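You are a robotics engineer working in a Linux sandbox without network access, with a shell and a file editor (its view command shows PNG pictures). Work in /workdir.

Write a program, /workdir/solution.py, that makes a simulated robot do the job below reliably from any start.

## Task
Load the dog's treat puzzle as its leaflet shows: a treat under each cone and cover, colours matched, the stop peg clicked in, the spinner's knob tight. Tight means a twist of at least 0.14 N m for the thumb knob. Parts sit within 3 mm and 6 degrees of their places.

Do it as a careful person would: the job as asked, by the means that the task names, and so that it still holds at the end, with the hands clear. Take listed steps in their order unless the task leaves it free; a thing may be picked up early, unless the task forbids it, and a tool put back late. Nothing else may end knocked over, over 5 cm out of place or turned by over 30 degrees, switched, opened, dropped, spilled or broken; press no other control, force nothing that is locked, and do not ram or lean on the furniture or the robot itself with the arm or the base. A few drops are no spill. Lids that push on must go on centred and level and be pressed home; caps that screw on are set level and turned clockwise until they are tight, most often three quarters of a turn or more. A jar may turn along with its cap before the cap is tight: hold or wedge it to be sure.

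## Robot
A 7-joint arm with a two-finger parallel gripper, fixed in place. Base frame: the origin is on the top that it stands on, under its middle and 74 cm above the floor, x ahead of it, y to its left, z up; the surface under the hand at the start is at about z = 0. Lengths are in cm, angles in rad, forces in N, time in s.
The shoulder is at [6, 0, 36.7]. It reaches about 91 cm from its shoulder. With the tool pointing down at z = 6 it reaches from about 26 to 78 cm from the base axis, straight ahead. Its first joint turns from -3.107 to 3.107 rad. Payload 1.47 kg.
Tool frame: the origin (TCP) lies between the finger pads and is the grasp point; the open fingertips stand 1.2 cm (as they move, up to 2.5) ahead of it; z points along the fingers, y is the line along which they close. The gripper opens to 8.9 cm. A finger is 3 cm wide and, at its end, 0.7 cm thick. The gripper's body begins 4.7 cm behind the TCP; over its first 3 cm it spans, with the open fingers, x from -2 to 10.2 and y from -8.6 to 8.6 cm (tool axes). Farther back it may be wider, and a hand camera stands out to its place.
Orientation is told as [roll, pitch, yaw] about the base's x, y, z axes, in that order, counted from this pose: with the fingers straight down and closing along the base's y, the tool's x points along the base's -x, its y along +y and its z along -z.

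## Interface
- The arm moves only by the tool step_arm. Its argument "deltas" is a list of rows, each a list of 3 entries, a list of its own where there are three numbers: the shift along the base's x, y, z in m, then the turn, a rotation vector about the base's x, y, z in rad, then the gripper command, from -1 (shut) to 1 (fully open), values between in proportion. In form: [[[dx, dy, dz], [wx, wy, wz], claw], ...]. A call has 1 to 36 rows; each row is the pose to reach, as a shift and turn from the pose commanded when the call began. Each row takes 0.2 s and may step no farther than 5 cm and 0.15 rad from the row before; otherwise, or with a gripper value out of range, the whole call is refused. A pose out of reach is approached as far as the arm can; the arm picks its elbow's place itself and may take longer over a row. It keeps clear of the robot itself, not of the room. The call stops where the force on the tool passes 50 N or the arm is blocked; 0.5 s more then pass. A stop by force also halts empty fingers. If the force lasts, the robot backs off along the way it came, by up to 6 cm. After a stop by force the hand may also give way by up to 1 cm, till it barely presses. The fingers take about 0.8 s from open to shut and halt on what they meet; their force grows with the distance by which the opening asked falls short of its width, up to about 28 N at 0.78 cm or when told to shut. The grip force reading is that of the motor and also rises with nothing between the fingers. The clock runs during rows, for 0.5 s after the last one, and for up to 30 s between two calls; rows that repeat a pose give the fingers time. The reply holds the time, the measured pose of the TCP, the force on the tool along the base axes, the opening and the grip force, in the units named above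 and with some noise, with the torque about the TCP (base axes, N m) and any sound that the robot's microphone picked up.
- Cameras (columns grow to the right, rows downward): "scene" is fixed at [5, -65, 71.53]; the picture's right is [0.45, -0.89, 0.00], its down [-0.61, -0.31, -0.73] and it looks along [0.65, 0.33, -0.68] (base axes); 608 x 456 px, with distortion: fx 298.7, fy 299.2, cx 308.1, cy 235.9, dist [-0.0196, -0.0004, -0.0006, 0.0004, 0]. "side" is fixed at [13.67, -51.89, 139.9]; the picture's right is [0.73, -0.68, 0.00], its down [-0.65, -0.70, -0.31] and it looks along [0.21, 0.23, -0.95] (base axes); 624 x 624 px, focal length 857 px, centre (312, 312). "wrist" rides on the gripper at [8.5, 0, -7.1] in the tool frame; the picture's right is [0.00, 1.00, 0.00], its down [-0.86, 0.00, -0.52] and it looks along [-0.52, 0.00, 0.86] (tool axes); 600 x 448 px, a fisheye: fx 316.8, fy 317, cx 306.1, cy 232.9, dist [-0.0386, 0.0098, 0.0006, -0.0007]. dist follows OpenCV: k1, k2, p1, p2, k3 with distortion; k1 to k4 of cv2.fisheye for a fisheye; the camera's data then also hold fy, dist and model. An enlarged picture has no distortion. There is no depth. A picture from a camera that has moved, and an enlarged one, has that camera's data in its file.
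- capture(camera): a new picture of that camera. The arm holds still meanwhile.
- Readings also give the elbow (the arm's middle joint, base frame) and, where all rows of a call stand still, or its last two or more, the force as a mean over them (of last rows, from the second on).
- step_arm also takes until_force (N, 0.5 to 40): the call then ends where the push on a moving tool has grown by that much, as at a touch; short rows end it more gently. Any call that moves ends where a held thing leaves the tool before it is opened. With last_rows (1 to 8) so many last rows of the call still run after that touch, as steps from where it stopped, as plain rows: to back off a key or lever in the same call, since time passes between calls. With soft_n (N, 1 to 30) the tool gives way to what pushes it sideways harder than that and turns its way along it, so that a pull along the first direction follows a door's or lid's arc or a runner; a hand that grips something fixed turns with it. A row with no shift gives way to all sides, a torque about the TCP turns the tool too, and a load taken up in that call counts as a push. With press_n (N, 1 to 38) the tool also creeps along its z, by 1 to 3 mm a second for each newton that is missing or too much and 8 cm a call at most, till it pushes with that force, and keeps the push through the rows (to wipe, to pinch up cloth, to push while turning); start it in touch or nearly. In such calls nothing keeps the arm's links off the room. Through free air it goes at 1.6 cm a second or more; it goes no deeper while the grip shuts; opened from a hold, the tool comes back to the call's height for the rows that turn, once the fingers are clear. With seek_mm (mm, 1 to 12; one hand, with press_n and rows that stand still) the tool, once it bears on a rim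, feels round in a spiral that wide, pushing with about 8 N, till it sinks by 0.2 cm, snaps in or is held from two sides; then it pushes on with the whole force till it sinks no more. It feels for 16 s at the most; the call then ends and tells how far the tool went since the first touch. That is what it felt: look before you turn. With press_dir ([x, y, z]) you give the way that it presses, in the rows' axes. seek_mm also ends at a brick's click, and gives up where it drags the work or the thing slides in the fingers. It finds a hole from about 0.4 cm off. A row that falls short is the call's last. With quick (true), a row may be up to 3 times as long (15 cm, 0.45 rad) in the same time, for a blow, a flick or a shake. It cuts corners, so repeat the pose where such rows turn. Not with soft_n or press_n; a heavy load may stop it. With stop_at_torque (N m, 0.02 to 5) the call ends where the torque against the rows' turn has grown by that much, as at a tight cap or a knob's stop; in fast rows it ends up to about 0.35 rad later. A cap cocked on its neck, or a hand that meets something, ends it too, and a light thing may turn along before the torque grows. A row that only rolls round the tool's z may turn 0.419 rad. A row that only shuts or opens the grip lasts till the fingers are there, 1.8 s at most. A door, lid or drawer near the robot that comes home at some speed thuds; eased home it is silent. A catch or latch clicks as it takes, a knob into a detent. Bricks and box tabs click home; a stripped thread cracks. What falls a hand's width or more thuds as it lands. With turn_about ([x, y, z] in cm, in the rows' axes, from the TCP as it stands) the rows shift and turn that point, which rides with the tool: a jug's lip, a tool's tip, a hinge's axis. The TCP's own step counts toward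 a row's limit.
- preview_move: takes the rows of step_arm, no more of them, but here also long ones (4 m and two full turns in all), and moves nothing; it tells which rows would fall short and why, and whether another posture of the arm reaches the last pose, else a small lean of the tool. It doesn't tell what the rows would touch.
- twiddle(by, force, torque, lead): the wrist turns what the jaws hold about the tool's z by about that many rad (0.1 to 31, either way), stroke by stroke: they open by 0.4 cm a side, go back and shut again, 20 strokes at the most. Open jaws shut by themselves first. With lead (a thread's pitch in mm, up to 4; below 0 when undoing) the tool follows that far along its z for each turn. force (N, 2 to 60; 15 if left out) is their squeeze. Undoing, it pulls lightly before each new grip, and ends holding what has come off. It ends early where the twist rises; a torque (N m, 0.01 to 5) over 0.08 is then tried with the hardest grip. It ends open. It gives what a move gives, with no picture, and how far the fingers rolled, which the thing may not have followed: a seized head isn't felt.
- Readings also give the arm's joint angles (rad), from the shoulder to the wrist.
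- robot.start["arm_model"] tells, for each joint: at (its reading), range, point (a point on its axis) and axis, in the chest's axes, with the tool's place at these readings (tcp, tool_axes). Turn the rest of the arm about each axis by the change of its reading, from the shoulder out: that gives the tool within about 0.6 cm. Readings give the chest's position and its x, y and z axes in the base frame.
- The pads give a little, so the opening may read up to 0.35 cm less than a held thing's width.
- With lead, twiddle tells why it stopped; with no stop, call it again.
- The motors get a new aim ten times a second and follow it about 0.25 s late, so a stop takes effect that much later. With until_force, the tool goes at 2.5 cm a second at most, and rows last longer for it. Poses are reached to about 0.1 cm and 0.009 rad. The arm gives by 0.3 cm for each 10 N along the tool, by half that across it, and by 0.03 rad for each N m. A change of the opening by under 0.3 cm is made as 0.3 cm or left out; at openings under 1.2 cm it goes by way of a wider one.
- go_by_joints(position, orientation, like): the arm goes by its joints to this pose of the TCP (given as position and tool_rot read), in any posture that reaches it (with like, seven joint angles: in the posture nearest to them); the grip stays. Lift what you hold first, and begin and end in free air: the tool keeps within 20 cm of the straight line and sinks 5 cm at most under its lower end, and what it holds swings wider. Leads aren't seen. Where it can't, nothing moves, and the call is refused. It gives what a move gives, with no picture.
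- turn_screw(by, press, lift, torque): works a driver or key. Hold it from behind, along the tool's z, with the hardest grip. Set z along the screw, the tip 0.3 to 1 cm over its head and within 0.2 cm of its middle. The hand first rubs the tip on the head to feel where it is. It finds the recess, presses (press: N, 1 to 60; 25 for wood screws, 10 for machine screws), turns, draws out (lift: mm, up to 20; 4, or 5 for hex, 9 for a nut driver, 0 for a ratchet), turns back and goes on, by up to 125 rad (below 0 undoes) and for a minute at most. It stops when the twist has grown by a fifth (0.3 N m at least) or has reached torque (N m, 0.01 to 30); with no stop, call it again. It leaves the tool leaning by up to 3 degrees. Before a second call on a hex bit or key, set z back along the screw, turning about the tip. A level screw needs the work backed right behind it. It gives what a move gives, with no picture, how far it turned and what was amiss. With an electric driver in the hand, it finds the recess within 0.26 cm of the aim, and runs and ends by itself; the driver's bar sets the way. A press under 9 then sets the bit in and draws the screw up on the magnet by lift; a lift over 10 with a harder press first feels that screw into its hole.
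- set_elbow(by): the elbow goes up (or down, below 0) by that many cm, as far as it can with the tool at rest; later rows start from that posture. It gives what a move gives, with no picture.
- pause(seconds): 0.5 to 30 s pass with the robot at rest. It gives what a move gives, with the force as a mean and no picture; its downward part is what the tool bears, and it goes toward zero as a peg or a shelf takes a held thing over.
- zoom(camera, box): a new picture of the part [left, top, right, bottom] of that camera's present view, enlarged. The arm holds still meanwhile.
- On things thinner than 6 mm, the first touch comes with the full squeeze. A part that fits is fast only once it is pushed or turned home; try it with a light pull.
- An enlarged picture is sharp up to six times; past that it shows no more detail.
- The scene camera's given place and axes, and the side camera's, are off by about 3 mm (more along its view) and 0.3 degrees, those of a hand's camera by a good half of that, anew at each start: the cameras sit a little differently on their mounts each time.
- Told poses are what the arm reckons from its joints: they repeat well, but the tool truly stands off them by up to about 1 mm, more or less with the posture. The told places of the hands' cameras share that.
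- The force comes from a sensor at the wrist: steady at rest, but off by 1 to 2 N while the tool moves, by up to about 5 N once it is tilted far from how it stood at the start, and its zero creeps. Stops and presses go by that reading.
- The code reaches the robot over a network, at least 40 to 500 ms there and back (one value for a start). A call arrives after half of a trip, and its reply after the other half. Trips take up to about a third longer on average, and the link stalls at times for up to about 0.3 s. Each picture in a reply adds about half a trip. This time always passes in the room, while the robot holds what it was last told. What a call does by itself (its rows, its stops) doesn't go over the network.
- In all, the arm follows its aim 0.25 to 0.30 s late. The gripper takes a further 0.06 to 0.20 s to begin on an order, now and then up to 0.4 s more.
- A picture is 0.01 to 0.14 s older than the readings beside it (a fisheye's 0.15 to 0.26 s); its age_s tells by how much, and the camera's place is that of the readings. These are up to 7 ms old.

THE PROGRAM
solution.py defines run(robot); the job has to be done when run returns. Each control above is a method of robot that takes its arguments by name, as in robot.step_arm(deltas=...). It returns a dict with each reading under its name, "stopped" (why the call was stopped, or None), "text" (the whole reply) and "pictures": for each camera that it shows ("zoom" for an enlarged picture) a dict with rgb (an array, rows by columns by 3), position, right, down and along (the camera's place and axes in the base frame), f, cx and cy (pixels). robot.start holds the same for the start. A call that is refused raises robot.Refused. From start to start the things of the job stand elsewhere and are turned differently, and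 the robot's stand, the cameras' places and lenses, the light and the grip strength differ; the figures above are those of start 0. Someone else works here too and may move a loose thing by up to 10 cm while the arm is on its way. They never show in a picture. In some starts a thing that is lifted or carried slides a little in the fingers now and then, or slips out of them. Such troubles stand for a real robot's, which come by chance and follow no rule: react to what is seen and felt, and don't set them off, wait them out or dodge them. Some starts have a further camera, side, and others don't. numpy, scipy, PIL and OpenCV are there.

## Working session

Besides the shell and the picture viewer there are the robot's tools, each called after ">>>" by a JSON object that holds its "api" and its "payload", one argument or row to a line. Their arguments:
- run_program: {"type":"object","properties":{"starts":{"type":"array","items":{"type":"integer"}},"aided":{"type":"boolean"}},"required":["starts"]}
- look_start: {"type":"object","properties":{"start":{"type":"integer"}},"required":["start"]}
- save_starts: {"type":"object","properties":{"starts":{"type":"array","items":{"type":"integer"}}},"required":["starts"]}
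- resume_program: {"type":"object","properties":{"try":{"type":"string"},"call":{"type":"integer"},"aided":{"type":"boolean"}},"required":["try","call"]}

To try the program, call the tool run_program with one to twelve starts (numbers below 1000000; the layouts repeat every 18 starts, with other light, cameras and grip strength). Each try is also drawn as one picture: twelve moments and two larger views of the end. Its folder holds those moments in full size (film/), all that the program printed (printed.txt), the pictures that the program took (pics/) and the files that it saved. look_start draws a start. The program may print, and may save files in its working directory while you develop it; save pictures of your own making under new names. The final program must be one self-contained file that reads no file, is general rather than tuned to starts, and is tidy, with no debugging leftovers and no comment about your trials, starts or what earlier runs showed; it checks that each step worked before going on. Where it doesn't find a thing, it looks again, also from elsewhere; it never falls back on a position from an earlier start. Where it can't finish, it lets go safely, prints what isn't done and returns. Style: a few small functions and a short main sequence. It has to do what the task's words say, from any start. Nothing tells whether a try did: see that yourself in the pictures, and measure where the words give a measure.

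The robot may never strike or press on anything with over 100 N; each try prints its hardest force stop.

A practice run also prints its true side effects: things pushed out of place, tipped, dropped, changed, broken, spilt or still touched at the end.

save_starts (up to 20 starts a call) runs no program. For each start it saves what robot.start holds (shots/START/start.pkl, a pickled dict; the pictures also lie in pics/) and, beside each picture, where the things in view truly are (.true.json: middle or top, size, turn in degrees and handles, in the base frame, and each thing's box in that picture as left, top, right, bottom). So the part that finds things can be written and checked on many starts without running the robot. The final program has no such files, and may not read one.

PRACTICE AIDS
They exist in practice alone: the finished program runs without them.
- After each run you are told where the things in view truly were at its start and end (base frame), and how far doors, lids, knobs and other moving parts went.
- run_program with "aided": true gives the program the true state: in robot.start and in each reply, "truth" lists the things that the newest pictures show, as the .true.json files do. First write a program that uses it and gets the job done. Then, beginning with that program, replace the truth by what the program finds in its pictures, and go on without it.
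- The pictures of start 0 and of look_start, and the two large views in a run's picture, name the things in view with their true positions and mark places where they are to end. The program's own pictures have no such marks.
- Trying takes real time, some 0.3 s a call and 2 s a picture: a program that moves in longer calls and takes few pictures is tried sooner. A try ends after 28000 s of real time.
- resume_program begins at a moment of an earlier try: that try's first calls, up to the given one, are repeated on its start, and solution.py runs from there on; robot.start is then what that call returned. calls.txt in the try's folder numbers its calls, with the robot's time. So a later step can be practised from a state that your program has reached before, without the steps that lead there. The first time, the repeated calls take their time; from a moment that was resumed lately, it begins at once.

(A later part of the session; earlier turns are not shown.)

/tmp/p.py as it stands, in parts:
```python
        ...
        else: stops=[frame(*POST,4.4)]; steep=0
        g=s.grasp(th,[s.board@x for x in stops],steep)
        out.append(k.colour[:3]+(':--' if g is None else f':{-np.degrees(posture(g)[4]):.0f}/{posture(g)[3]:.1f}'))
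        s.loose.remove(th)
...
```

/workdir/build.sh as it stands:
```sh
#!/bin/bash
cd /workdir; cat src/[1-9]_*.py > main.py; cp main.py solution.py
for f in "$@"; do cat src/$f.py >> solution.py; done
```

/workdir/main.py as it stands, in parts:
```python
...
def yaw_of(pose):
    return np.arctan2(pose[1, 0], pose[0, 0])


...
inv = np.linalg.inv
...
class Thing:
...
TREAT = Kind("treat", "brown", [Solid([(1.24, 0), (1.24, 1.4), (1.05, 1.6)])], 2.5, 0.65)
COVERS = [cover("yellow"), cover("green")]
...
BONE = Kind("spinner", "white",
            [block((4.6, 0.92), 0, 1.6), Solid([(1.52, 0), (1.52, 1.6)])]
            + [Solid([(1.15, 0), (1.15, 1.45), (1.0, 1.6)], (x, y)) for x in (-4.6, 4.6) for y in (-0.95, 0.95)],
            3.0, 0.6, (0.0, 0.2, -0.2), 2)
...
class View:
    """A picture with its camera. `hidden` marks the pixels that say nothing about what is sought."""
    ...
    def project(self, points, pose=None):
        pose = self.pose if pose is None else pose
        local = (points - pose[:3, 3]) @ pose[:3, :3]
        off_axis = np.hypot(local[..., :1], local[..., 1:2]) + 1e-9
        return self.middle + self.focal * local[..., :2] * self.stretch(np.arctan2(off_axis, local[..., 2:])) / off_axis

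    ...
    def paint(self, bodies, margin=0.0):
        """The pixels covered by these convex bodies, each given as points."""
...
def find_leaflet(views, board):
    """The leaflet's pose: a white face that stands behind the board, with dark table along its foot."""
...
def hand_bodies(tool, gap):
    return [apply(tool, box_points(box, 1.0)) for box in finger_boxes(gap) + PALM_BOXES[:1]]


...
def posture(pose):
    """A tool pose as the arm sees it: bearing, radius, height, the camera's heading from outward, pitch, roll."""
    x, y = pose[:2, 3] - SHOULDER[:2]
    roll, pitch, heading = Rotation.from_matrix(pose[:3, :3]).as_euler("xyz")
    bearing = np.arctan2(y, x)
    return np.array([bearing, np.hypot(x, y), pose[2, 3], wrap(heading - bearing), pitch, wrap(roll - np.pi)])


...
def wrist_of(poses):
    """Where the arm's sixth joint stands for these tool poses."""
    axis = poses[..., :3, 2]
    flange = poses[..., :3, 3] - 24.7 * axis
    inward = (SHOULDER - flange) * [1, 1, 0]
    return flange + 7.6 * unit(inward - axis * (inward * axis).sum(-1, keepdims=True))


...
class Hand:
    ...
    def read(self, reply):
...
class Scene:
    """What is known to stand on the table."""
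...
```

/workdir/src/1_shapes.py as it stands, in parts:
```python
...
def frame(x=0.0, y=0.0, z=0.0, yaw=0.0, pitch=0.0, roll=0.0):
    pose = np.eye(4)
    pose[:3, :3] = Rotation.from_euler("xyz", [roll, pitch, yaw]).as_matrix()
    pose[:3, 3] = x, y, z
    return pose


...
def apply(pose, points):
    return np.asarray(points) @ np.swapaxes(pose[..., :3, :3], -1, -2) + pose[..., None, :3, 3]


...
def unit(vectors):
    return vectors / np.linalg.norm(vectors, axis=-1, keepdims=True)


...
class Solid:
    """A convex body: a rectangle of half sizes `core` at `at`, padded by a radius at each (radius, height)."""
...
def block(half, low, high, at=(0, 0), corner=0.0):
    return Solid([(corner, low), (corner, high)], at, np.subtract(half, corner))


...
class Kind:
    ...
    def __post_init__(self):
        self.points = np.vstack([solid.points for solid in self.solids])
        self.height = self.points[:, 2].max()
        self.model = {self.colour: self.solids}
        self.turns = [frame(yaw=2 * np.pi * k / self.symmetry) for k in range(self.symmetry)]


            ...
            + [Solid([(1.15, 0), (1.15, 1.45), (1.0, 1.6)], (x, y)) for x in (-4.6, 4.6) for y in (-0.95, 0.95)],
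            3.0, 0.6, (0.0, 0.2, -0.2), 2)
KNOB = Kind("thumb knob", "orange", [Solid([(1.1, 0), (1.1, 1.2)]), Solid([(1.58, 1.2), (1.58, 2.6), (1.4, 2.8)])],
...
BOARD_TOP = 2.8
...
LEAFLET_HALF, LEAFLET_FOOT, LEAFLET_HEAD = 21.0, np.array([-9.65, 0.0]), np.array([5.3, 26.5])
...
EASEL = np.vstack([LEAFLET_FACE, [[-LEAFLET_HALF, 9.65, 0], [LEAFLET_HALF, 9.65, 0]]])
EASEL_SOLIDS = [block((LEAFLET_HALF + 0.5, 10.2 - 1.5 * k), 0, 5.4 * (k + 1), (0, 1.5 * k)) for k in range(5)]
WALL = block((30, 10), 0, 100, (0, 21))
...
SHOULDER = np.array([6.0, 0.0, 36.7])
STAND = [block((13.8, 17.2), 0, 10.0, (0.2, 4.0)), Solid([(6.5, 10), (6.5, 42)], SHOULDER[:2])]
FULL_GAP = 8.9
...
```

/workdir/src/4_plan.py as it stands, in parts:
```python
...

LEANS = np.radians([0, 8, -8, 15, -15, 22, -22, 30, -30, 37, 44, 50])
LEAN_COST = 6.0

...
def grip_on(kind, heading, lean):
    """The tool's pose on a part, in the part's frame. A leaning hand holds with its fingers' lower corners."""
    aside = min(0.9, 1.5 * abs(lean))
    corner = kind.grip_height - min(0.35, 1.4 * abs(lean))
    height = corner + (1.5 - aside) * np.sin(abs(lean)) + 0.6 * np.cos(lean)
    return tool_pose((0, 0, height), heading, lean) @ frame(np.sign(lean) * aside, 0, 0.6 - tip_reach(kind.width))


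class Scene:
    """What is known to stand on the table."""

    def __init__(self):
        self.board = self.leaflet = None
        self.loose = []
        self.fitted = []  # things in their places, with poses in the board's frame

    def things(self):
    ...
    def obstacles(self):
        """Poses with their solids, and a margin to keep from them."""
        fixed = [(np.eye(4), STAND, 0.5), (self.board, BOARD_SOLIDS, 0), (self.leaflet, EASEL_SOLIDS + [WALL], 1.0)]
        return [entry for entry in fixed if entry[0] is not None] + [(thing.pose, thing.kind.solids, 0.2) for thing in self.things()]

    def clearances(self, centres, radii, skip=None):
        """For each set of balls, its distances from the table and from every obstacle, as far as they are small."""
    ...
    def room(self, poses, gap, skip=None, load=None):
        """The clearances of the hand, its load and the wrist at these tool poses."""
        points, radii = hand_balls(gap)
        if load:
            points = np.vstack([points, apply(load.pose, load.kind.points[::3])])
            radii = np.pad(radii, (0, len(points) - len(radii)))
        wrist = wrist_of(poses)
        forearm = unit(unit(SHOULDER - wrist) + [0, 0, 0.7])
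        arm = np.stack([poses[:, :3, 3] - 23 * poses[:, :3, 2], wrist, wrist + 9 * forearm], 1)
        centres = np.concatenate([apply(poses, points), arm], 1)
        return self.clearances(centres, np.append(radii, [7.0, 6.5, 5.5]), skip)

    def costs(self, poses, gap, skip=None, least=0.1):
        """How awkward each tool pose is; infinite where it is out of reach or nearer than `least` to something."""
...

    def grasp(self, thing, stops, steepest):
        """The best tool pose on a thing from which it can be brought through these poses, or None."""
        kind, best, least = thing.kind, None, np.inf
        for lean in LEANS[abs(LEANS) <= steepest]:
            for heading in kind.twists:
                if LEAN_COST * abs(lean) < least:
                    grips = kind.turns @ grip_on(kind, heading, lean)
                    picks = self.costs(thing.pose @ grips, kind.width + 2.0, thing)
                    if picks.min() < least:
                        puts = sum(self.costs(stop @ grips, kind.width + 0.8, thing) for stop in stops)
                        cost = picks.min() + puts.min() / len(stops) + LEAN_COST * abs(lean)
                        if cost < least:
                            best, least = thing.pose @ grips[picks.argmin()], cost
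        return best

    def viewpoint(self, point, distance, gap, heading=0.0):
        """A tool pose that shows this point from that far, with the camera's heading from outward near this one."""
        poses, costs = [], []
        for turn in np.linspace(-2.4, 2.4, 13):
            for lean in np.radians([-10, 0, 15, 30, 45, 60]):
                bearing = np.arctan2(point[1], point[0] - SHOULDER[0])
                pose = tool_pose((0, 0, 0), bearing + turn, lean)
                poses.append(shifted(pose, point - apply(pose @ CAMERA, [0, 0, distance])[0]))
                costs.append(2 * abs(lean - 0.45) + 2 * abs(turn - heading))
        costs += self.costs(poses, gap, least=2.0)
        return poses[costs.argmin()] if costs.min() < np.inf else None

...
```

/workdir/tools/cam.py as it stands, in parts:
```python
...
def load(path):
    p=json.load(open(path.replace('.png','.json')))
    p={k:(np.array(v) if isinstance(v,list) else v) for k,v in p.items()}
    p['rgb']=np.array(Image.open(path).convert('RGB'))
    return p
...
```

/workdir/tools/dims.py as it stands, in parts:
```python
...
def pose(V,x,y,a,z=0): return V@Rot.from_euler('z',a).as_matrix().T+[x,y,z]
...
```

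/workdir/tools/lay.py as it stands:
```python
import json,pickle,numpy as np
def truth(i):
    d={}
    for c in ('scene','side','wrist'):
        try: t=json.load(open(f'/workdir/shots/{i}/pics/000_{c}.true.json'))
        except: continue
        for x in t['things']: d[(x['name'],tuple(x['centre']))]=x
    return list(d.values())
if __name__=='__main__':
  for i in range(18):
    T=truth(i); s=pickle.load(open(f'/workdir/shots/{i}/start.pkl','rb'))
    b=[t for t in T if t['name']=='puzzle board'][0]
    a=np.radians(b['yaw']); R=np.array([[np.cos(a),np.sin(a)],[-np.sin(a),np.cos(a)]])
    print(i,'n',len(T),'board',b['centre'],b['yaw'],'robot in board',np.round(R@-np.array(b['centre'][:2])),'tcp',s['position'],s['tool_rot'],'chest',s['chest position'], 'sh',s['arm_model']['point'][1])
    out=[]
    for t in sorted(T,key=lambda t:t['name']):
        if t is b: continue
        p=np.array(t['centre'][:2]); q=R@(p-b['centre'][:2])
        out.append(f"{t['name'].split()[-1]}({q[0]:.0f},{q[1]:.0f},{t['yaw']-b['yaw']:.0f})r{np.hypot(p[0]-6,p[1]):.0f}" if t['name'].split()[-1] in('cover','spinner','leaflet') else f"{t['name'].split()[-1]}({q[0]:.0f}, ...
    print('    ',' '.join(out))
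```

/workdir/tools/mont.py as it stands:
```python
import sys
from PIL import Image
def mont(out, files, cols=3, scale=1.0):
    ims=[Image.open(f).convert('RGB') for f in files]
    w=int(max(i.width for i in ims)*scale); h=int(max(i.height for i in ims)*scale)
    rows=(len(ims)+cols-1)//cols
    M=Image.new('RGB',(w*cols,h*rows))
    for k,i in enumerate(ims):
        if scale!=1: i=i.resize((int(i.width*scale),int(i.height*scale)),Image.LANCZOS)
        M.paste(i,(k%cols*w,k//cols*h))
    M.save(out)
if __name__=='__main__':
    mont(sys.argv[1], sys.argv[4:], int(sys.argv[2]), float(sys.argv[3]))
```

```bash
cd /workdir && python3 - <<'EOF'
s=open('src/4_plan.py').read()
a=s.index('    def grasp('); b=s.index('    def viewpoint(')
s=s[:a]+'''    def way_costs(self, ways, grip, thing):
        """The cost of each way, a row of the thing's poses, with the tool at `grip` on it."""
        return self.costs((ways @ grip).reshape(-1, 4, 4), thing.kind.width + LET_GO, thing).reshape(len(ways), -1).mean(1)

    def grasp(self, thing, ways, steepest=np.inf):
        """The best tool pose on a thing from which it can be brought along one of these ways, or None."""
        kind, best, least = thing.kind, None, np.inf
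        for lean in LEANS[abs(LEANS) <= steepest]:
            for heading in kind.twists:
                grip, cost = grip_on(kind, heading, lean), LEAN_COST * abs(lean) + abs(np.sin(2 * heading))
                if cost < least:
                    picks = cost + self.costs(thing.pose @ kind.turns @ grip, kind.width + OPEN, thing)
                    if picks.min() < least and (cost := picks.min() + self.way_costs(ways, grip, thing).min()) < least:
                        best, least = thing.pose @ kind.turns[picks.argmin()] @ grip, cost
        return best

    def rests(self, thing):
        """Ways to the free places on the board where a thing can be put down for a better grip."""
        poses = np.array([frame(*spot, BOARD_TOP, yaw) for spot in RESTS for yaw in np.arange(0, 6.2, np.pi / 6)])
        points = apply(poses, thing.kind.points)
        points[..., 2] = np.maximum(points[..., 2], BOARD_TOP + 0.7)
        free = self.clearances(apply(self.board, points), np.zeros(points.shape[1]), thing).min(0) > 0.7
        poses = self.board @ poses[free & np.all(abs(points[..., :2]) < (15.5, 10.5), axis=(1, 2))]
        radii = np.linalg.norm(poses[:, :2, 3] - SHOULDER[:2], axis=1)
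        return poses[(radii > 24) & (radii < 68), None]

'''+s[b:]
s=s.replace("LEANS = np.radians([0, 8, -8, 15, -15, 22, -22, 30, -30, 37, 44, 50])\nLEAN_COST = 6.0","LEANS = np.radians([0, 8, -8, 15, -15, 22, -22, 30, -30, 37, 44, 50, 56])\nLEAN_COST = 6.0\nOPEN, LET_GO = 2.0, 0.8  # how much wider than a part the fingers stand to come to it, and to leave it\nRESTS = [(11.5, -4.5), (9.5, -1.0), (3.0, 1.0), (12.5, 8.0)]")
open('src/4_plan.py','w').write(s)
s=open('src/1_shapes.py').read()
s=s.replace("self.turns = [frame(yaw=2 * np.pi * k / self.symmetry) for k in range(self.symmetry)]","self.turns = np.array([frame(yaw=2 * np.pi * k / self.symmetry) for k in range(self.symmetry)])")
s=s.replace("(0.0, 0.2, -0.2), 2)","(0.0, 0.17, -0.17, 0.32, -0.32), 2)")
open('src/1_shapes.py','w').write(s)
s=open('/tmp/p.py').read()
s=s.replace("g=s.grasp(th,[s.board@x for x in stops],steep)","g=s.grasp(th,s.board@np.array(stops)[None]@k.turns[:,None],steep); st=''\n        if g is None: g=s.grasp(th,s.rests(th)); st='S'")
s=s.replace("k.colour[:3]+(","k.colour[:3]+st+(")
open('/tmp/p.py','w').write(s)
EOF
./build.sh; OMP_NUM_THREADS=1 python3 /tmp/p.py; cp /tmp/p.py tools/t_plan.py
```

```text
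0 1s bro:-0/1.1 broS:-8/-0.0 broS:-22/-0.3 bro:-0/0.6 bro:-0/-0.0 yel:-0/0.4 gre:-0/-0.0 bla:15/0.2 pur:-0/-0.5 blu:-0/0.1 red:-0/0.0 whiS:-- oraS:30/0.1
1 2s bro:-0/-0.0 broS:-22/0.0 broS:-- broS:-15/-0.1 broS:-8/-0.1 yelS:22/-0.2 gre:-0/-0.1 bla:8/0.0 pur:-0/0.2 blu:-15/0.1 red:-0/0.1 whiS:-- oraS:22/0.1
2 1s bro:-0/-0.2 broS:-8/-0.1 broS:-30/-0.6 bro:-0/-1.4 bro:-0/-0.7 yelS:30/-0.5 gre:-0/-0.1 bla:-0/-0.1 pur:-0/-0.1 blu:-0/0.1 red:-0/-0.0 whiS:-- oraS:15/0.1
3 2s bro:-0/0.1 broS:-15/0.0 broS:-8/-0.1 broS:-8/0.1 bro:-0/-0.1 yel:-0/-0.7 gre:-0/-0.6 bla:-0/-0.1 pur:-0/0.0 blu:-0/-0.1 red:-0/0.0 whiS:-- oraS:22/-0.1
4 1s bro:-0/0.0 broS:-15/-0.1 bro:-0/0.0 bro:-0/-0.1 bro:-0/0.2 yel:22/0.5 gre:-0/-0.3 bla:8/-0.1 pur:-0/0.1 blu:-0/-0.0 red:-0/-0.0 whi:30/-0.2 ora:-0/0.1
5 1s bro:-0/0.2 bro:-0/-0.1 broS:8/-0.0 bro:-0/0.1 bro:-0/-0.1 yel:37/2.9 gre:-30/0.3 bla:-22/-0.1 pur:15/0.1 blu:37/0.1 red:-0/0.1 whi:-0/-1.2 ora:-0/0.1
6 1s broS:-8/-0.1 bro:-0/-0.2 broS:-22/-0.0 bro:-0/0.1 bro:-0/-0.0 yel:15/-0.0 gre:-0/-0.1 bla:8/-0.0 pur:-0/-0.4 blu:-0/0.1 red:-0/0.0 whi:22/-0.3 oraS:30/0.1
7 2s bro:-0/-0.2 broS:-8/0.1 broS:-8/0.0 bro:-0/-0.0 broS:-15/-0.1 yel:22/-0.3 gre:-0/-0.1 bla:-0/-0.1 pur:-0/-0.1 blu:-0/-0.1 red:-0/-0.1 whiS:-- oraS:22/-0.0
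8 2s bro:-0/1.2 broS:-22/0.2 broS:-22/-0.4 bro:-0/0.0 broS:-8/-0.1 yel:22/0.4 gre:-0/-0.2 bla:-0/-0.1 pur:-0/0.1 blu:-15/0.1 red:-0/-1.9 whi:30/-0.3 oraS:15/-0.1
9 1s bro:-0/0.1 broS:8/0.0 broS:30/0.1 bro:-0/-0.2 bro:-0/-0.0 yel:-0/-0.0 gre:-0/-0.2 bla:-8/0.0 pur:8/0.0 blu:30/0.1 red:-0/0.1 whi:30/2.5 ora:-0/-0.0
10 1s bro:-0/0.0 bro:-0/-0.0 broS:37/0.1 bro:-0/0.1 broS:8/0.0 yel:-8/-0.2 gre:-0/0.4 bla:-22/0.1 pur:-0/0.1 blu:30/0.0 red:-0/-0.1 whi:30/-2.8 oraS:-8/0.0
11 1s bro:-0/-0.1 bro:-0/-0.1 broS:22/0.1 bro:-0/-0.6 broS:15/-0.0 yel:-0/0.3 gre:-0/0.0 bla:-8/0.1 pur:8/0.1 blu:15/-0.0 red:-0/0.1 whi:30/2.5 oraS:-15/-0.1
12 2s bro:-0/-0.9 broS:-22/-0.3 broS:-15/-0.1 bro:-0/-0.3 bro:-0/0.2 yel:15/-0.2 gre:8/-0.2 blaS:-- pur:-0/0.1 blu:-15/0.1 redS:-- whiS:-- oraS:37/0.1
13 2s broS:-- broS:-15/-0.4 broS:-22/-0.6 bro:-0/0.9 broS:-8/-0.3 yelS:30/-0.5 gre:-0/-0.6 bla:-0/0.1 pur:-0/1.1 blu:-30/0.0 red:-0/-2.2 whi:8/-0.2 ora:-0/-0.1
14 1s bro:-0/-0.0 broS:-0/0.0 bro:-0/-0.1 bro:-0/-0.3 bro:-0/-0.4 yel:-22/1.2 greS:-- bla:-30/-0.0 pur:-0/0.1 blu:-0/0.1 red:-0/0.0 whi:50/1.6 ora:-0/-0.0
15 1s broS:-8/0.1 broS:-15/-0.1 broS:-22/0.1 bro:-0/-0.7 bro:-0/-0.0 yel:30/-0.3 gre:-0/-0.3 bla:-0/0.0 pur:-0/0.1 blu:-15/-0.0 red:-0/-0.1 whi:37/-0.5 oraS:37/-0.0
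16 1s bro:-0/-0.1 bro:-0/0.1 bro:-0/0.0 bro:-0/0.0 bro:-0/-0.0 yel:-22/0.5 gre:-30/0.2 bla:-22/-0.9 pur:-0/-0.0 blu:-0/-0.1 red:-0/-0.0 whi:15/1.6 ora:-0/0.0
17 2s bro:-0/0.1 broS:-8/-0.1 broS:-22/0.1 broS:22/1.7 broS:-8/0.1 yel:30/0.4 gre:-0/-0.2 bla:8/0.1 purS:-- blu:-0/0.0 red:-0/0.0 whiS:-- oraS:37/-0.0
```

```bash
cd /workdir && cat > /tmp/q.py <<'EOF'
import sys,pickle,time; sys.path[:0]=['/workdir','/workdir/tools']
from main import *; from lay import truth
np.set_printoptions(precision=1,suppress=True,linewidth=170)
P=lambda t: frame(*t['centre'][:2],0,np.radians(t['yaw']))
for i,name,k,sel in [(0,'bone spinner',BONE,max),(1,'liver treat',TREAT,min),(13,'liver treat',TREAT,min),(14,'sliding cover',COVERS[0],min),(14,'bone spinner',BONE,max)]:
    T=truth(i); s=Scene(); s.board=P([t for t in T if 'board' in t['name']][0]); l=[t for t in T if 'leaflet' in t['name']]
    s.leaflet=P(l[0]) if l else None
    t=sel([t for t in T if t['name']==name],key=lambda t:np.hypot(t['centre'][0]-6,t['centre'][1])); th=Thing(k,P(t)); print(i,t['centre'],t['yaw'])
    for lean in LEANS:
        G=np.array([th.pose@tu@grip_on(k,h,lean) for tu in k.turns for h in k.twists]); st=np.linalg.norm(wrist_of(G)-SHOULDER,axis=1)
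        room=s.room(G,k.width+2).T; bad=np.maximum(16-st,0)+np.maximum(st-63.3,0)+np.maximum(-room.min(1),0); j=bad.argmin()
        if bad[j]<2.5: print('   ',round(np.degrees(lean)),f'psi {posture(G[j])[3]:.1f} st {st[j]:.1f}',room[j], len(s.rests(th)))
EOF
OMP_NUM_THREADS=1 python3 /tmp/q.py
```

```text
0 [83.3, -23.4, 0.8] -54.0
    30 psi -0.3 st 64.1 [0.5 inf 8.9 0.6] 8
    -30 psi 2.8 st 64.1 [0.5 inf inf 0.6] 8
    37 psi -0.3 st 62.8 [ 0.4  inf  7.1 -0.6] 8
    44 psi -0.3 st 61.8 [ 0.4  inf  5.9 -2.3] 8
1 [20.7, -4.5, 0.8] -6.0
    22 psi 3.1 st 19.4 [ 0.5 -0.5  inf] 48
    -22 psi -0.1 st 19.4 [ 0.5 -0.5  inf] 48
    30 psi 2.6 st 21.8 [0.4 0.2 inf] 48
    -30 psi 0.2 st 22.8 [0.4 2.8 inf] 48
    37 psi 2.6 st 25.0 [0.4 0.5 inf] 48
    44 psi 2.6 st 28.3 [0.4 0.9 inf] 48
    50 psi 2.6 st 31.2 [0.4 1.2 inf] 48
    56 psi 2.6 st 34.0 [0.4 1.5 8.1] 48
13 [10.4, -15.9, 0.8] -86.0
    15 psi -3.1 st 17.5 [ 0.5 -2.4  4.6  inf] 48
    -15 psi 0.1 st 17.5 [ 0.5 -2.4  1.2  inf] 48
    22 psi 2.9 st 20.3 [ 0.5 -0.1  3.1  inf] 48
    -22 psi -0.2 st 20.3 [ 0.5 -0.1  1.5  inf] 48
    30 psi 2.9 st 23.9 [ 0.4 -0.2  2.3  inf] 48
    -30 psi -0.2 st 23.9 [ 0.4 -0.2  0.4  inf] 48
    37 psi 2.9 st 27.2 [ 0.4 -0.2  1.6  inf] 48
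    44 psi 2.9 st 30.5 [ 0.4 -0.   0.9  inf] 48
    50 psi 3.0 st 33.4 [0.4 0.1 0.1 inf] 48
    56 psi 2.7 st 35.5 [ 0.4 -0.  -0.2  inf] 48
14 [17.2, -11.6, 1.7] -122.0
    22 psi -2.9 st 19.5 [ 1.7 -0.5  4.5  inf] 4
    -22 psi 0.2 st 19.5 [ 1.7 -0.5  4.5  inf] 4
    30 psi -2.9 st 23.0 [ 1.7 -0.5  4.5  inf] 4
    -30 psi 0.2 st 23.0 [ 1.7 -0.5  4.5  inf] 4
    37 psi -2.9 st 26.3 [ 1.7 -0.5  4.5  inf] 4
    44 psi -2.9 st 29.7 [ 1.6 -0.5  4.4  inf] 4
    50 psi -2.9 st 32.6 [ 1.6 -0.4  4.4  inf] 4
    56 psi -2.9 st 35.4 [ 1.6 -0.3  4.5  inf] 4
14 [41.1, -13.8, 0.8] -95.0
    0 psi 1.9 st 31.4 [ 0.8  inf  5.7 -1.2] 2
    8 psi 1.7 st 32.0 [ 0.6  inf  7.8 -1. ] 2
    -8 psi -1.5 st 32.0 [ 0.6  inf  inf -1. ] 2
    15 psi 1.5 st 31.9 [ 0.5  inf  inf -1. ] 2
    -15 psi -1.6 st 31.9 [ 0.5  inf  inf -1. ] 2
    22 psi 1.5 st 32.6 [ 0.5  inf  inf -0.9] 2
    -22 psi -1.6 st 32.6 [ 0.5  inf  inf -0.9] 2
    30 psi 1.5 st 33.8 [ 0.5  inf  inf -0.8] 2
    -30 psi -1.6 st 33.8 [ 0.5  inf  inf -0.8] 2
    37 psi 1.5 st 35.1 [ 0.4  inf  inf -0.6] 2
    44 psi 1.6 st 36.8 [ 0.4  inf  inf -0.2] 2
    50 psi 1.6 st 38.4 [0.4 inf inf 0.2] 2
    56 psi 1.6 st 40.2 [0.4 inf inf 0.6] 2
```

```bash
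cd /workdir && ls shots/13/pics shots/14/pics shots/31/pics shots/32/pics | tr '\n' ' '; python3 tools/mont.py /tmp/m.png 2 1 shots/13/pics/000_scene.png shots/13/pics/000_wrist.png shots/14/pics/000_scene.png shots/14/pics/000_wrist.png
```

```text
shots/13/pics: 000_scene.json 000_scene.png 000_scene.true.json 000_side.json 000_side.png 000_side.true.json 000_wrist.json 000_wrist.png 000_wrist.true.json  shots/14/pics: 000_scene.json 000_scene.png 000_scene.true.json 000_side.json 000_side.png 000_side.true.json 000_wrist.json 000_wrist.png 000_wrist.true.json  shots/31/pics: 000_scene.json 000_scene.png 000_scene.true.json 000_side.json 000_side.png 000_side.true.json 000_wrist.json 000_wrist.png 000_wrist.true.json  shots/32/pics: 000_scene.json 000_scene.png 000_scene.true.json 000_side.json 000_side.png 000_side.true.json 000_wrist.json 000_wrist.png 000_wrist.true.json 
```

View /tmp/m.png

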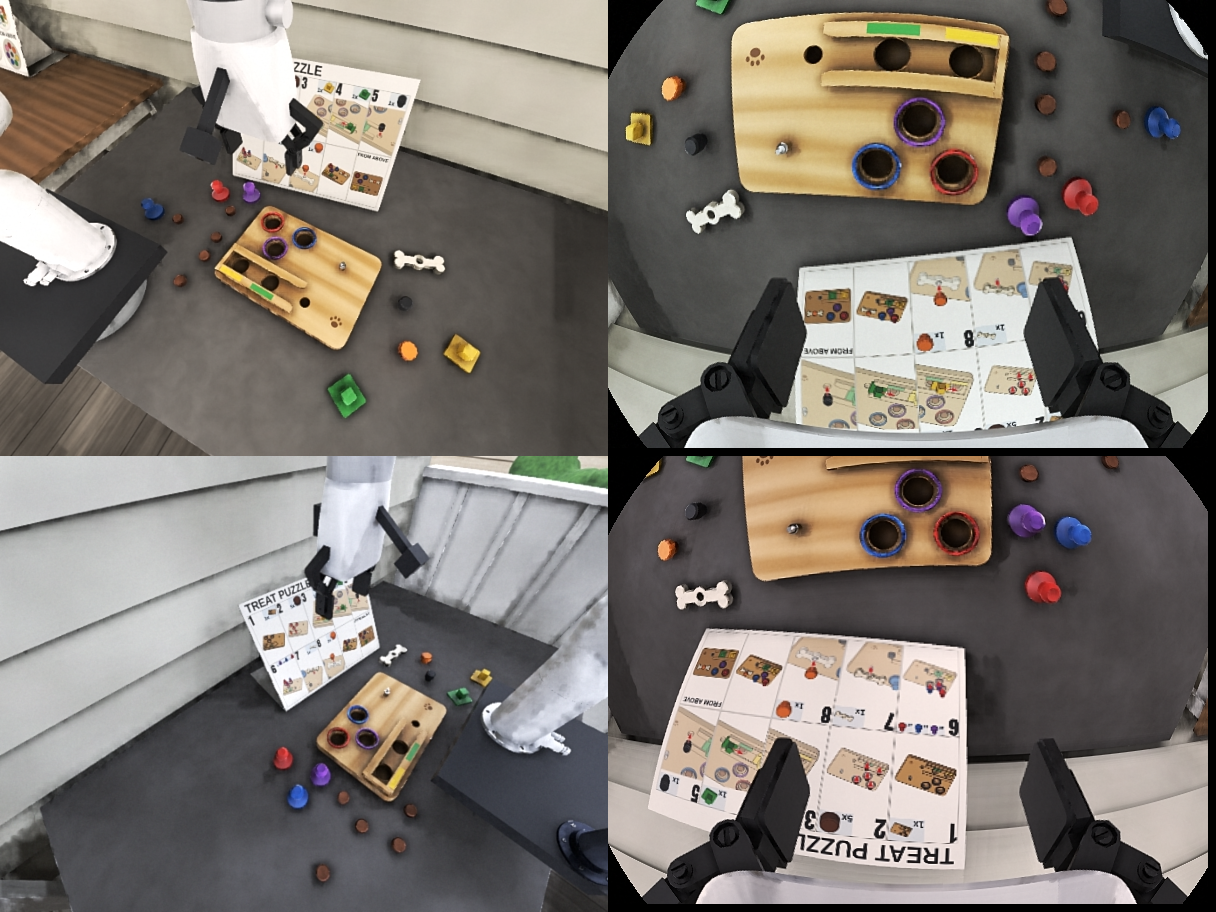

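```bash
cd /workdir && cat > /tmp/o.py <<'EOF'
import sys,pickle; sys.path[:0]=['/workdir','/workdir/tools']
from main import *; from PIL import Image
ims=[]
for i,c in [(13,'scene'),(13,'side'),(14,'scene'),(14,'side'),(1,'scene'),(16,'scene')]:
    s=pickle.load(open(f'shots/{i}/start.pkl','rb')); v=View(s['pictures'][c]); im=(255*(v.picture['rgb']/255)**.6).astype(np.uint8).copy()
    P=np.array([[-13.6,-13.2,10],[14,-13.2,10],[14,21.2,10],[-13.6,21.2,10],[-13.6,-13.2,10]])
    for a,b in zip(P,P[1:]):
        for p in v.project(np.linspace(a,b,30)): cv2.circle(im,tuple(np.rint(p).astype(int)),1,(255,0,0),-1)
    c0=v.project(np.array([[8,0,10.]]))[0].astype(int); x=np.clip(c0[0]-170,0,im.shape[1]-340); y=np.clip(c0[1]-170,0,im.shape[0]-340)
    ims.append(im[y:y+340,x:x+340])
Image.fromarray(np.vstack([np.hstack(ims[:3]),np.hstack(ims[3:])])).save('/tmp/m.png')
EOF
python3 /tmp/o.py
```

```text
(no output)
```

View /tmp/m.png

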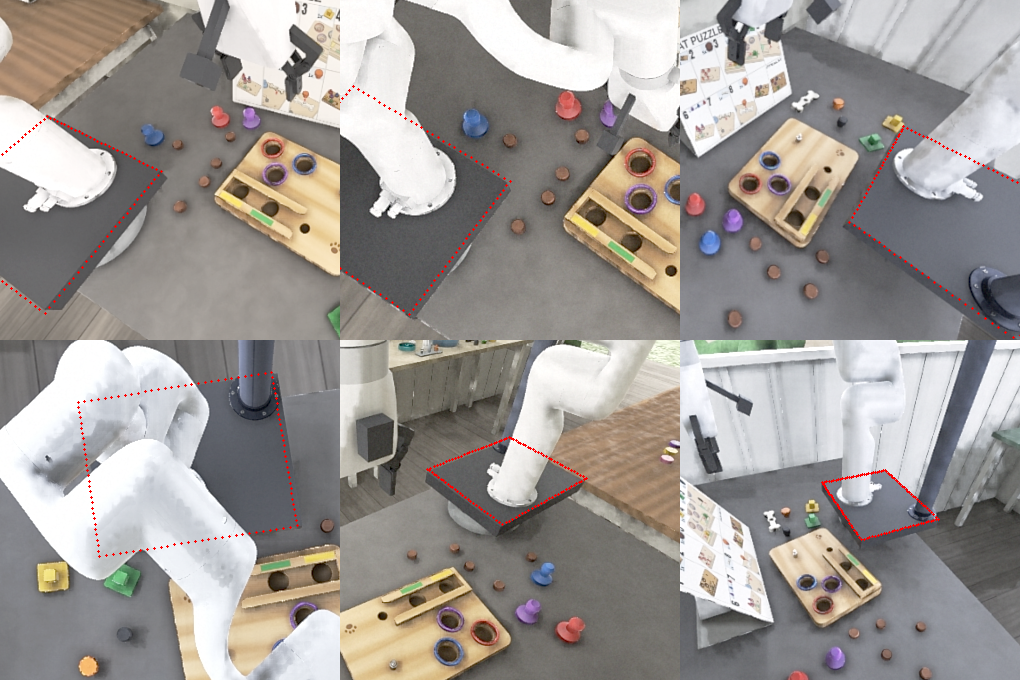

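```bash
cd /workdir && python3 - <<'EOF'
s=open('src/1_shapes.py').read()
s=s.replace('''STAND = [block((13.8, 17.2), 0, 10.0, (0.2, 4.0)), Solid([(6.5, 10), (6.5, 42)], SHOULDER[:2])]''','''STAND = [block((13.8, 17.2), 7.0, 10.0, (0.2, 4.0)), Solid([(12.0, 0), (12.0, 7.0)]),
         Solid([(6.5, 10), (6.5, 42)], SHOULDER[:2])]''')
s=s.replace('''EASEL_SOLIDS = [block((LEAFLET_HALF + 0.5, 10.2 - 1.5 * k), 0, 5.4 * (k + 1), (0, 1.5 * k)) for k in range(5)]''','''EASEL_SOLIDS = [block((LEAFLET_HALF + 0.2, 9.8 - 0.575 * k), 0, 2.05 * (k + 1), (0, 0.575 * k)) for k in range(13)]''')
open('src/1_shapes.py','w').write(s)
s=open('src/4_plan.py').read()
s=s.replace("EASEL_SOLIDS + [WALL], 1.0)","EASEL_SOLIDS + [WALL], 0.4)").replace("[7.0, 6.5, 5.5]","[6.0, 6.5, 5.5]")
s=s.replace('''class Scene:''','''def backed(poses, distance):
    """Tool poses drawn back from a grip, between straight up and along the fingers."""
    poses = np.array(poses)
    poses[..., :3, 3] += distance * unit([0, 0, 1] - poses[..., :3, 2])
    return poses


class Scene:''')
s=s.replace('''                    picks = cost + self.costs(thing.pose @ kind.turns @ grip, kind.width + OPEN, thing)
''','''                    tools = thing.pose @ kind.turns @ grip
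                    picks = cost + sum(self.costs(backed(tools, back), kind.width + OPEN, thing) for back in (0, 3.5, 7)) / 2
''').replace("best, least = thing.pose @ kind.turns[picks.argmin()] @ grip, cost","best, least = tools[picks.argmin()], cost")
open('src/4_plan.py','w').write(s)
EOF
./build.sh; OMP_NUM_THREADS=1 python3 /tmp/p.py | sed 's/:-0\/[-0-9.]*//g'
```

```text
0 3s bro broS:-15/-0.0 broS:-22/-0.1 bro broS:-8/-0.0 yel gre bla:15/-0.1 pur blu red whi:37/-0.3 oraS:30/0.1
1 3s bro broS:-22/0.0 broS:56/-1.7 broS:-15/-0.1 broS:-8/-0.1 yelS:22/-0.2 gre bla:8/0.0 pur blu:-15/0.1 red whi:8/0.2 oraS:22/0.1
2 4s broS:-8/-0.2 broS:-8/-0.1 broS:-30/-0.8 bro bro yelS:30/-0.5 gre bla:8/-0.1 pur blu red whiS:-- oraS:22/0.1
3 3s bro broS:-22/0.0 broS:-8/-0.1 broS:-8/0.1 bro yel gre bla pur blu red whi:30/0.0 oraS:22/-0.1
4 3s broS:-8/0.0 broS:-15/-0.1 broS:-8/0.0 broS:-8/-0.1 bro yel:22/0.5 gre bla:8/-0.1 pur blu red whi:30/-0.2 ora
5 2s bro bro broS:8/-0.0 bro bro yel:37/2.9 gre:-30/0.3 bla:-22/-0.1 pur:22/0.1 blu:37/0.1 red whi ora
6 3s broS:-8/-0.1 bro broS:-22/-0.0 bro broS:-8/-0.0 yel:15/-0.0 gre bla:8/-0.0 pur blu red whi:22/-0.3 oraS:30/0.1
7 3s bro broS:-8/0.1 broS:-8/0.0 bro broS:-22/-0.1 yel:22/-0.3 gre bla pur blu red whiS:-- oraS:22/-0.0
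8 2s bro broS:-22/-0.0 broS:-22/-0.4 bro broS:-8/-0.1 yel:22/0.4 gre bla pur blu:-15/0.1 red whi:30/-0.3 oraS:15/-0.1
9 2s bro broS:8/0.0 broS:30/0.1 bro bro yel gre bla:-8/0.0 pur:8/0.0 blu:30/0.1 red whi:30/2.5 ora
10 2s bro bro broS:37/0.1 bro broS:8/0.0 yel:-8/-0.2 gre bla:-22/0.1 pur:8/0.1 blu:30/0.0 red whi:30/-2.8 oraS:-8/0.0
11 2s bro bro broS:22/0.1 bro broS:15/-0.0 yel gre bla:-8/0.1 pur:8/0.1 blu:15/-0.0 red whi:30/2.5 oraS:-15/-0.1
12 3s bro broS:-22/-0.3 broS:-15/-0.1 bro bro yel:15/-0.2 gre:8/-0.2 bla:22/1.0 pur blu:-15/0.1 red whiS:-- oraS:37/0.1
13 3s broS:-30/-0.5 broS:-15/0.1 broS:-22/-0.6 bro broS:-8/-0.0 yelS:30/-0.5 gre bla pur blu:-30/0.0 red whi:8/-0.2 ora
14 2s bro broS bro bro bro yel:-22/1.2 gre:-30/0.2 bla:-30/-0.0 pur blu red whi:-8/-1.6 ora
15 2s broS:-8/0.1 broS:-15/-0.1 broS:-22/0.1 bro bro yel:30/-0.3 gre bla pur blu:-15/-0.0 red whi:37/-0.5 oraS:37/-0.0
16 1s bro bro bro bro bro yel:-30/0.5 gre:-30/0.2 bla:-22/-0.4 pur blu red whi oraS:-8/0.0
17 4s broS:-8/0.1 broS:-8/-0.1 broS:-22/0.1 bro broS:-8/0.1 yel:30/0.4 gre bla:8/0.1 pur:30/0.2 blu red whiS:-- oraS:37/-0.0
```

```bash
cd /workdir && python3 - <<'EOF'
s=open('tools/lay.py').read()
s=s.replace("for c in ('scene','side','wrist'):","for j,c in [(j,c) for j in (i,) for c in ('scene','side','wrist')]:").replace("shots/{i}/pics","shots/{j}/pics")
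s=s.replace("    return list(d.values())","""    T=list(d.values())
    if not any('leaflet' in t['name'] for t in T):
        L=json.load(open('/workdir/tools/leaflets.json')).get(str(i%18))
        if L: T.append(dict(name='puzzle leaflet',centre=L[:2]+[13.3],yaw=L[2]))
    return T""")
open('tools/lay.py','w').write(s); open('tools/leaflets.json','w').write('{}')
EOF
cat > /tmp/l.py <<'EOF'
import sys,pickle,json; sys.path[:0]=['/workdir','/workdir/tools']
from main import *; from lay import truth
out={}
for i in (1,7,12,15,17):
  for j in (i,i+18):
    s=pickle.load(open(f'/workdir/shots/{j}/start.pkl','rb')); T=truth(j)
    tb=[t for t in T if 'board' in t['name']][0]; B=frame(*tb['centre'][:2],0,np.radians(tb['yaw']))
    w=View(s['pictures']['wrist']); tool=frame(*s['position'],*s['tool_rot'][::-1])@np.diag([-1.,1,-1,1]); w.hidden|=w.paint(hand_bodies(tool,8.9),.15)
    l=find_leaflet([w,View(s['pictures']['scene'])],B); L=inv(B)@l.pose
    print(j,L[:2,3].round(1),np.degrees(yaw_of(L)).round(),round(l.share,2),l.hits,[t['centre'] for t in T if 'leaflet' in t['name']],l.pose[:2,3].round(1))
    out[i]=[*l.pose[:2,3],np.degrees(yaw_of(l.pose))]
json.dump(out,open('tools/leaflets.json','w'))
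EOF
OMP_NUM_THREADS=1 python3 /tmp/l.py
sed -i "s/for i,name,k,sel in .*/for i,name,k,sel in [(j,'bone spinner',BONE,max) for j in (2,7,12,17)]:/" /tmp/q.py; OMP_NUM_THREADS=1 python3 /tmp/q.py
```

```text
1 [ 7.5 30. ] 3.0 0.58 65 [] [ 50.5 -53.7]
19 [ 7.3 30.1] 4.0 0.99 85 [[50.2, -53.5, 13.3]] [ 50.6 -53.5]
7 [-2.7 33.4] 11.0 0.66 119 [] [74.4  2.7]
25 [-2.9 33. ] 11.0 0.68 149 [[74.1, 2.7, 13.3]] [73.9  2.6]
12 [ 4.  34.8] -3.0 0.62 143 [] [79.1  1.5]
30 [ 9.7 40.5] -8.0 0.18 38 [[78.5, 1.7, 13.3]] [87.1  1.1]
15 [-9.8 24.1] -6.0 0.66 136 [] [64.8  9.9]
33 [-10.4  24.2] -5.0 0.59 139 [[64.6, 10.3, 13.3]] [64.5 10.4]
17 [-12.4  32.9] 5.0 0.96 181 [] [67.7 12.4]
35 [-11.4  32.8] 4.0 0.55 124 [[67.9, 12.4, 13.3]] [68.3 11.6]
2 [75.7, 34.5, 0.8] -1.0
    22 psi -0.2 st 62.9 [ 0.5  inf  6.6 -1. ] 8
    -22 psi 3.0 st 62.9 [ 0.5  inf  1.2 -1. ] 8
    30 psi -0.2 st 60.8 [ 0.5  inf  5.2 -1. ] 8
    -30 psi 3.0 st 60.8 [ 0.5  inf -0.2 -1. ] 8
    37 psi -0.2 st 59.5 [ 0.4  inf  3.9 -0.8] 8
    44 psi -0.2 st 58.6 [ 0.4  inf  2.6 -0.9] 8
    50 psi -0.2 st 58.2 [ 0.4  inf  1.6 -0.8] 8
    56 psi -0.2 st 58.2 [ 0.4  inf  0.2 -0.7] 8
7 [78.8, -29.1, 0.8] -20.0
    15 psi 0.0 st 65.6 [0.5 inf 7.4 4.1] 8
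    -15 psi -3.1 st 65.6 [0.5 inf 2.5 4.1] 8
    22 psi 0.0 st 63.4 [0.5 inf 6.2 4.2] 8
    -22 psi -3.1 st 63.4 [0.5 inf 1.1 4.2] 8
    30 psi 0.0 st 61.3 [0.5 inf 4.8 4.3] 8
    -30 psi 2.9 st 61.7 [0.5 inf 1.2 3.3] 8
    37 psi 0.0 st 60.0 [0.4 inf 3.5 4.4] 8
    44 psi 0.0 st 59.0 [0.4 inf 2.2 4.4] 8
    50 psi 0.0 st 58.7 [0.4 inf 1.1 4.7] 8
    56 psi 0.2 st 58.8 [0.4 inf 0.  inf] 8
12 [79.1, -28.0, 0.8] -35.0
    15 psi 0.1 st 65.5 [0.5 inf 6.9 inf] 8
    -15 psi -3.1 st 65.5 [0.5 inf 2.5 inf] 8
    22 psi 0.1 st 63.3 [0.5 inf 5.8 inf] 8
    -22 psi -3.1 st 63.3 [0.5 inf 1.1 inf] 8
    30 psi -0.2 st 61.5 [0.5 inf 4.3 inf] 8
    -30 psi 2.7 st 62.1 [0.5 inf 0.9 inf] 8
    37 psi -0.2 st 60.1 [0.4 inf 3.  inf] 8
    44 psi -0.2 st 59.2 [0.4 inf 1.6 inf] 8
    50 psi -0.2 st 58.8 [0.4 inf 0.4 inf] 8
    56 psi -0.4 st 59.1 [0.4 inf 0.3 inf] 8
17 [82.1, -24.8, 0.8] -68.0
    30 psi -0.6 st 64.4 [0.5 inf 4.4 6.5] 8
    -30 psi 2.6 st 64.4 [0.5 inf 4.4 3.8] 8
    37 psi -0.6 st 63.2 [0.4 inf 3.8 5.2] 8
    44 psi -0.6 st 62.2 [0.4 inf 3.2 4. ] 8
    50 psi -0.7 st 63.0 [0.4 inf 2.6 1.8] 8
    56 psi -0.7 st 62.8 [0.4 inf 2.1 0.7] 8
```

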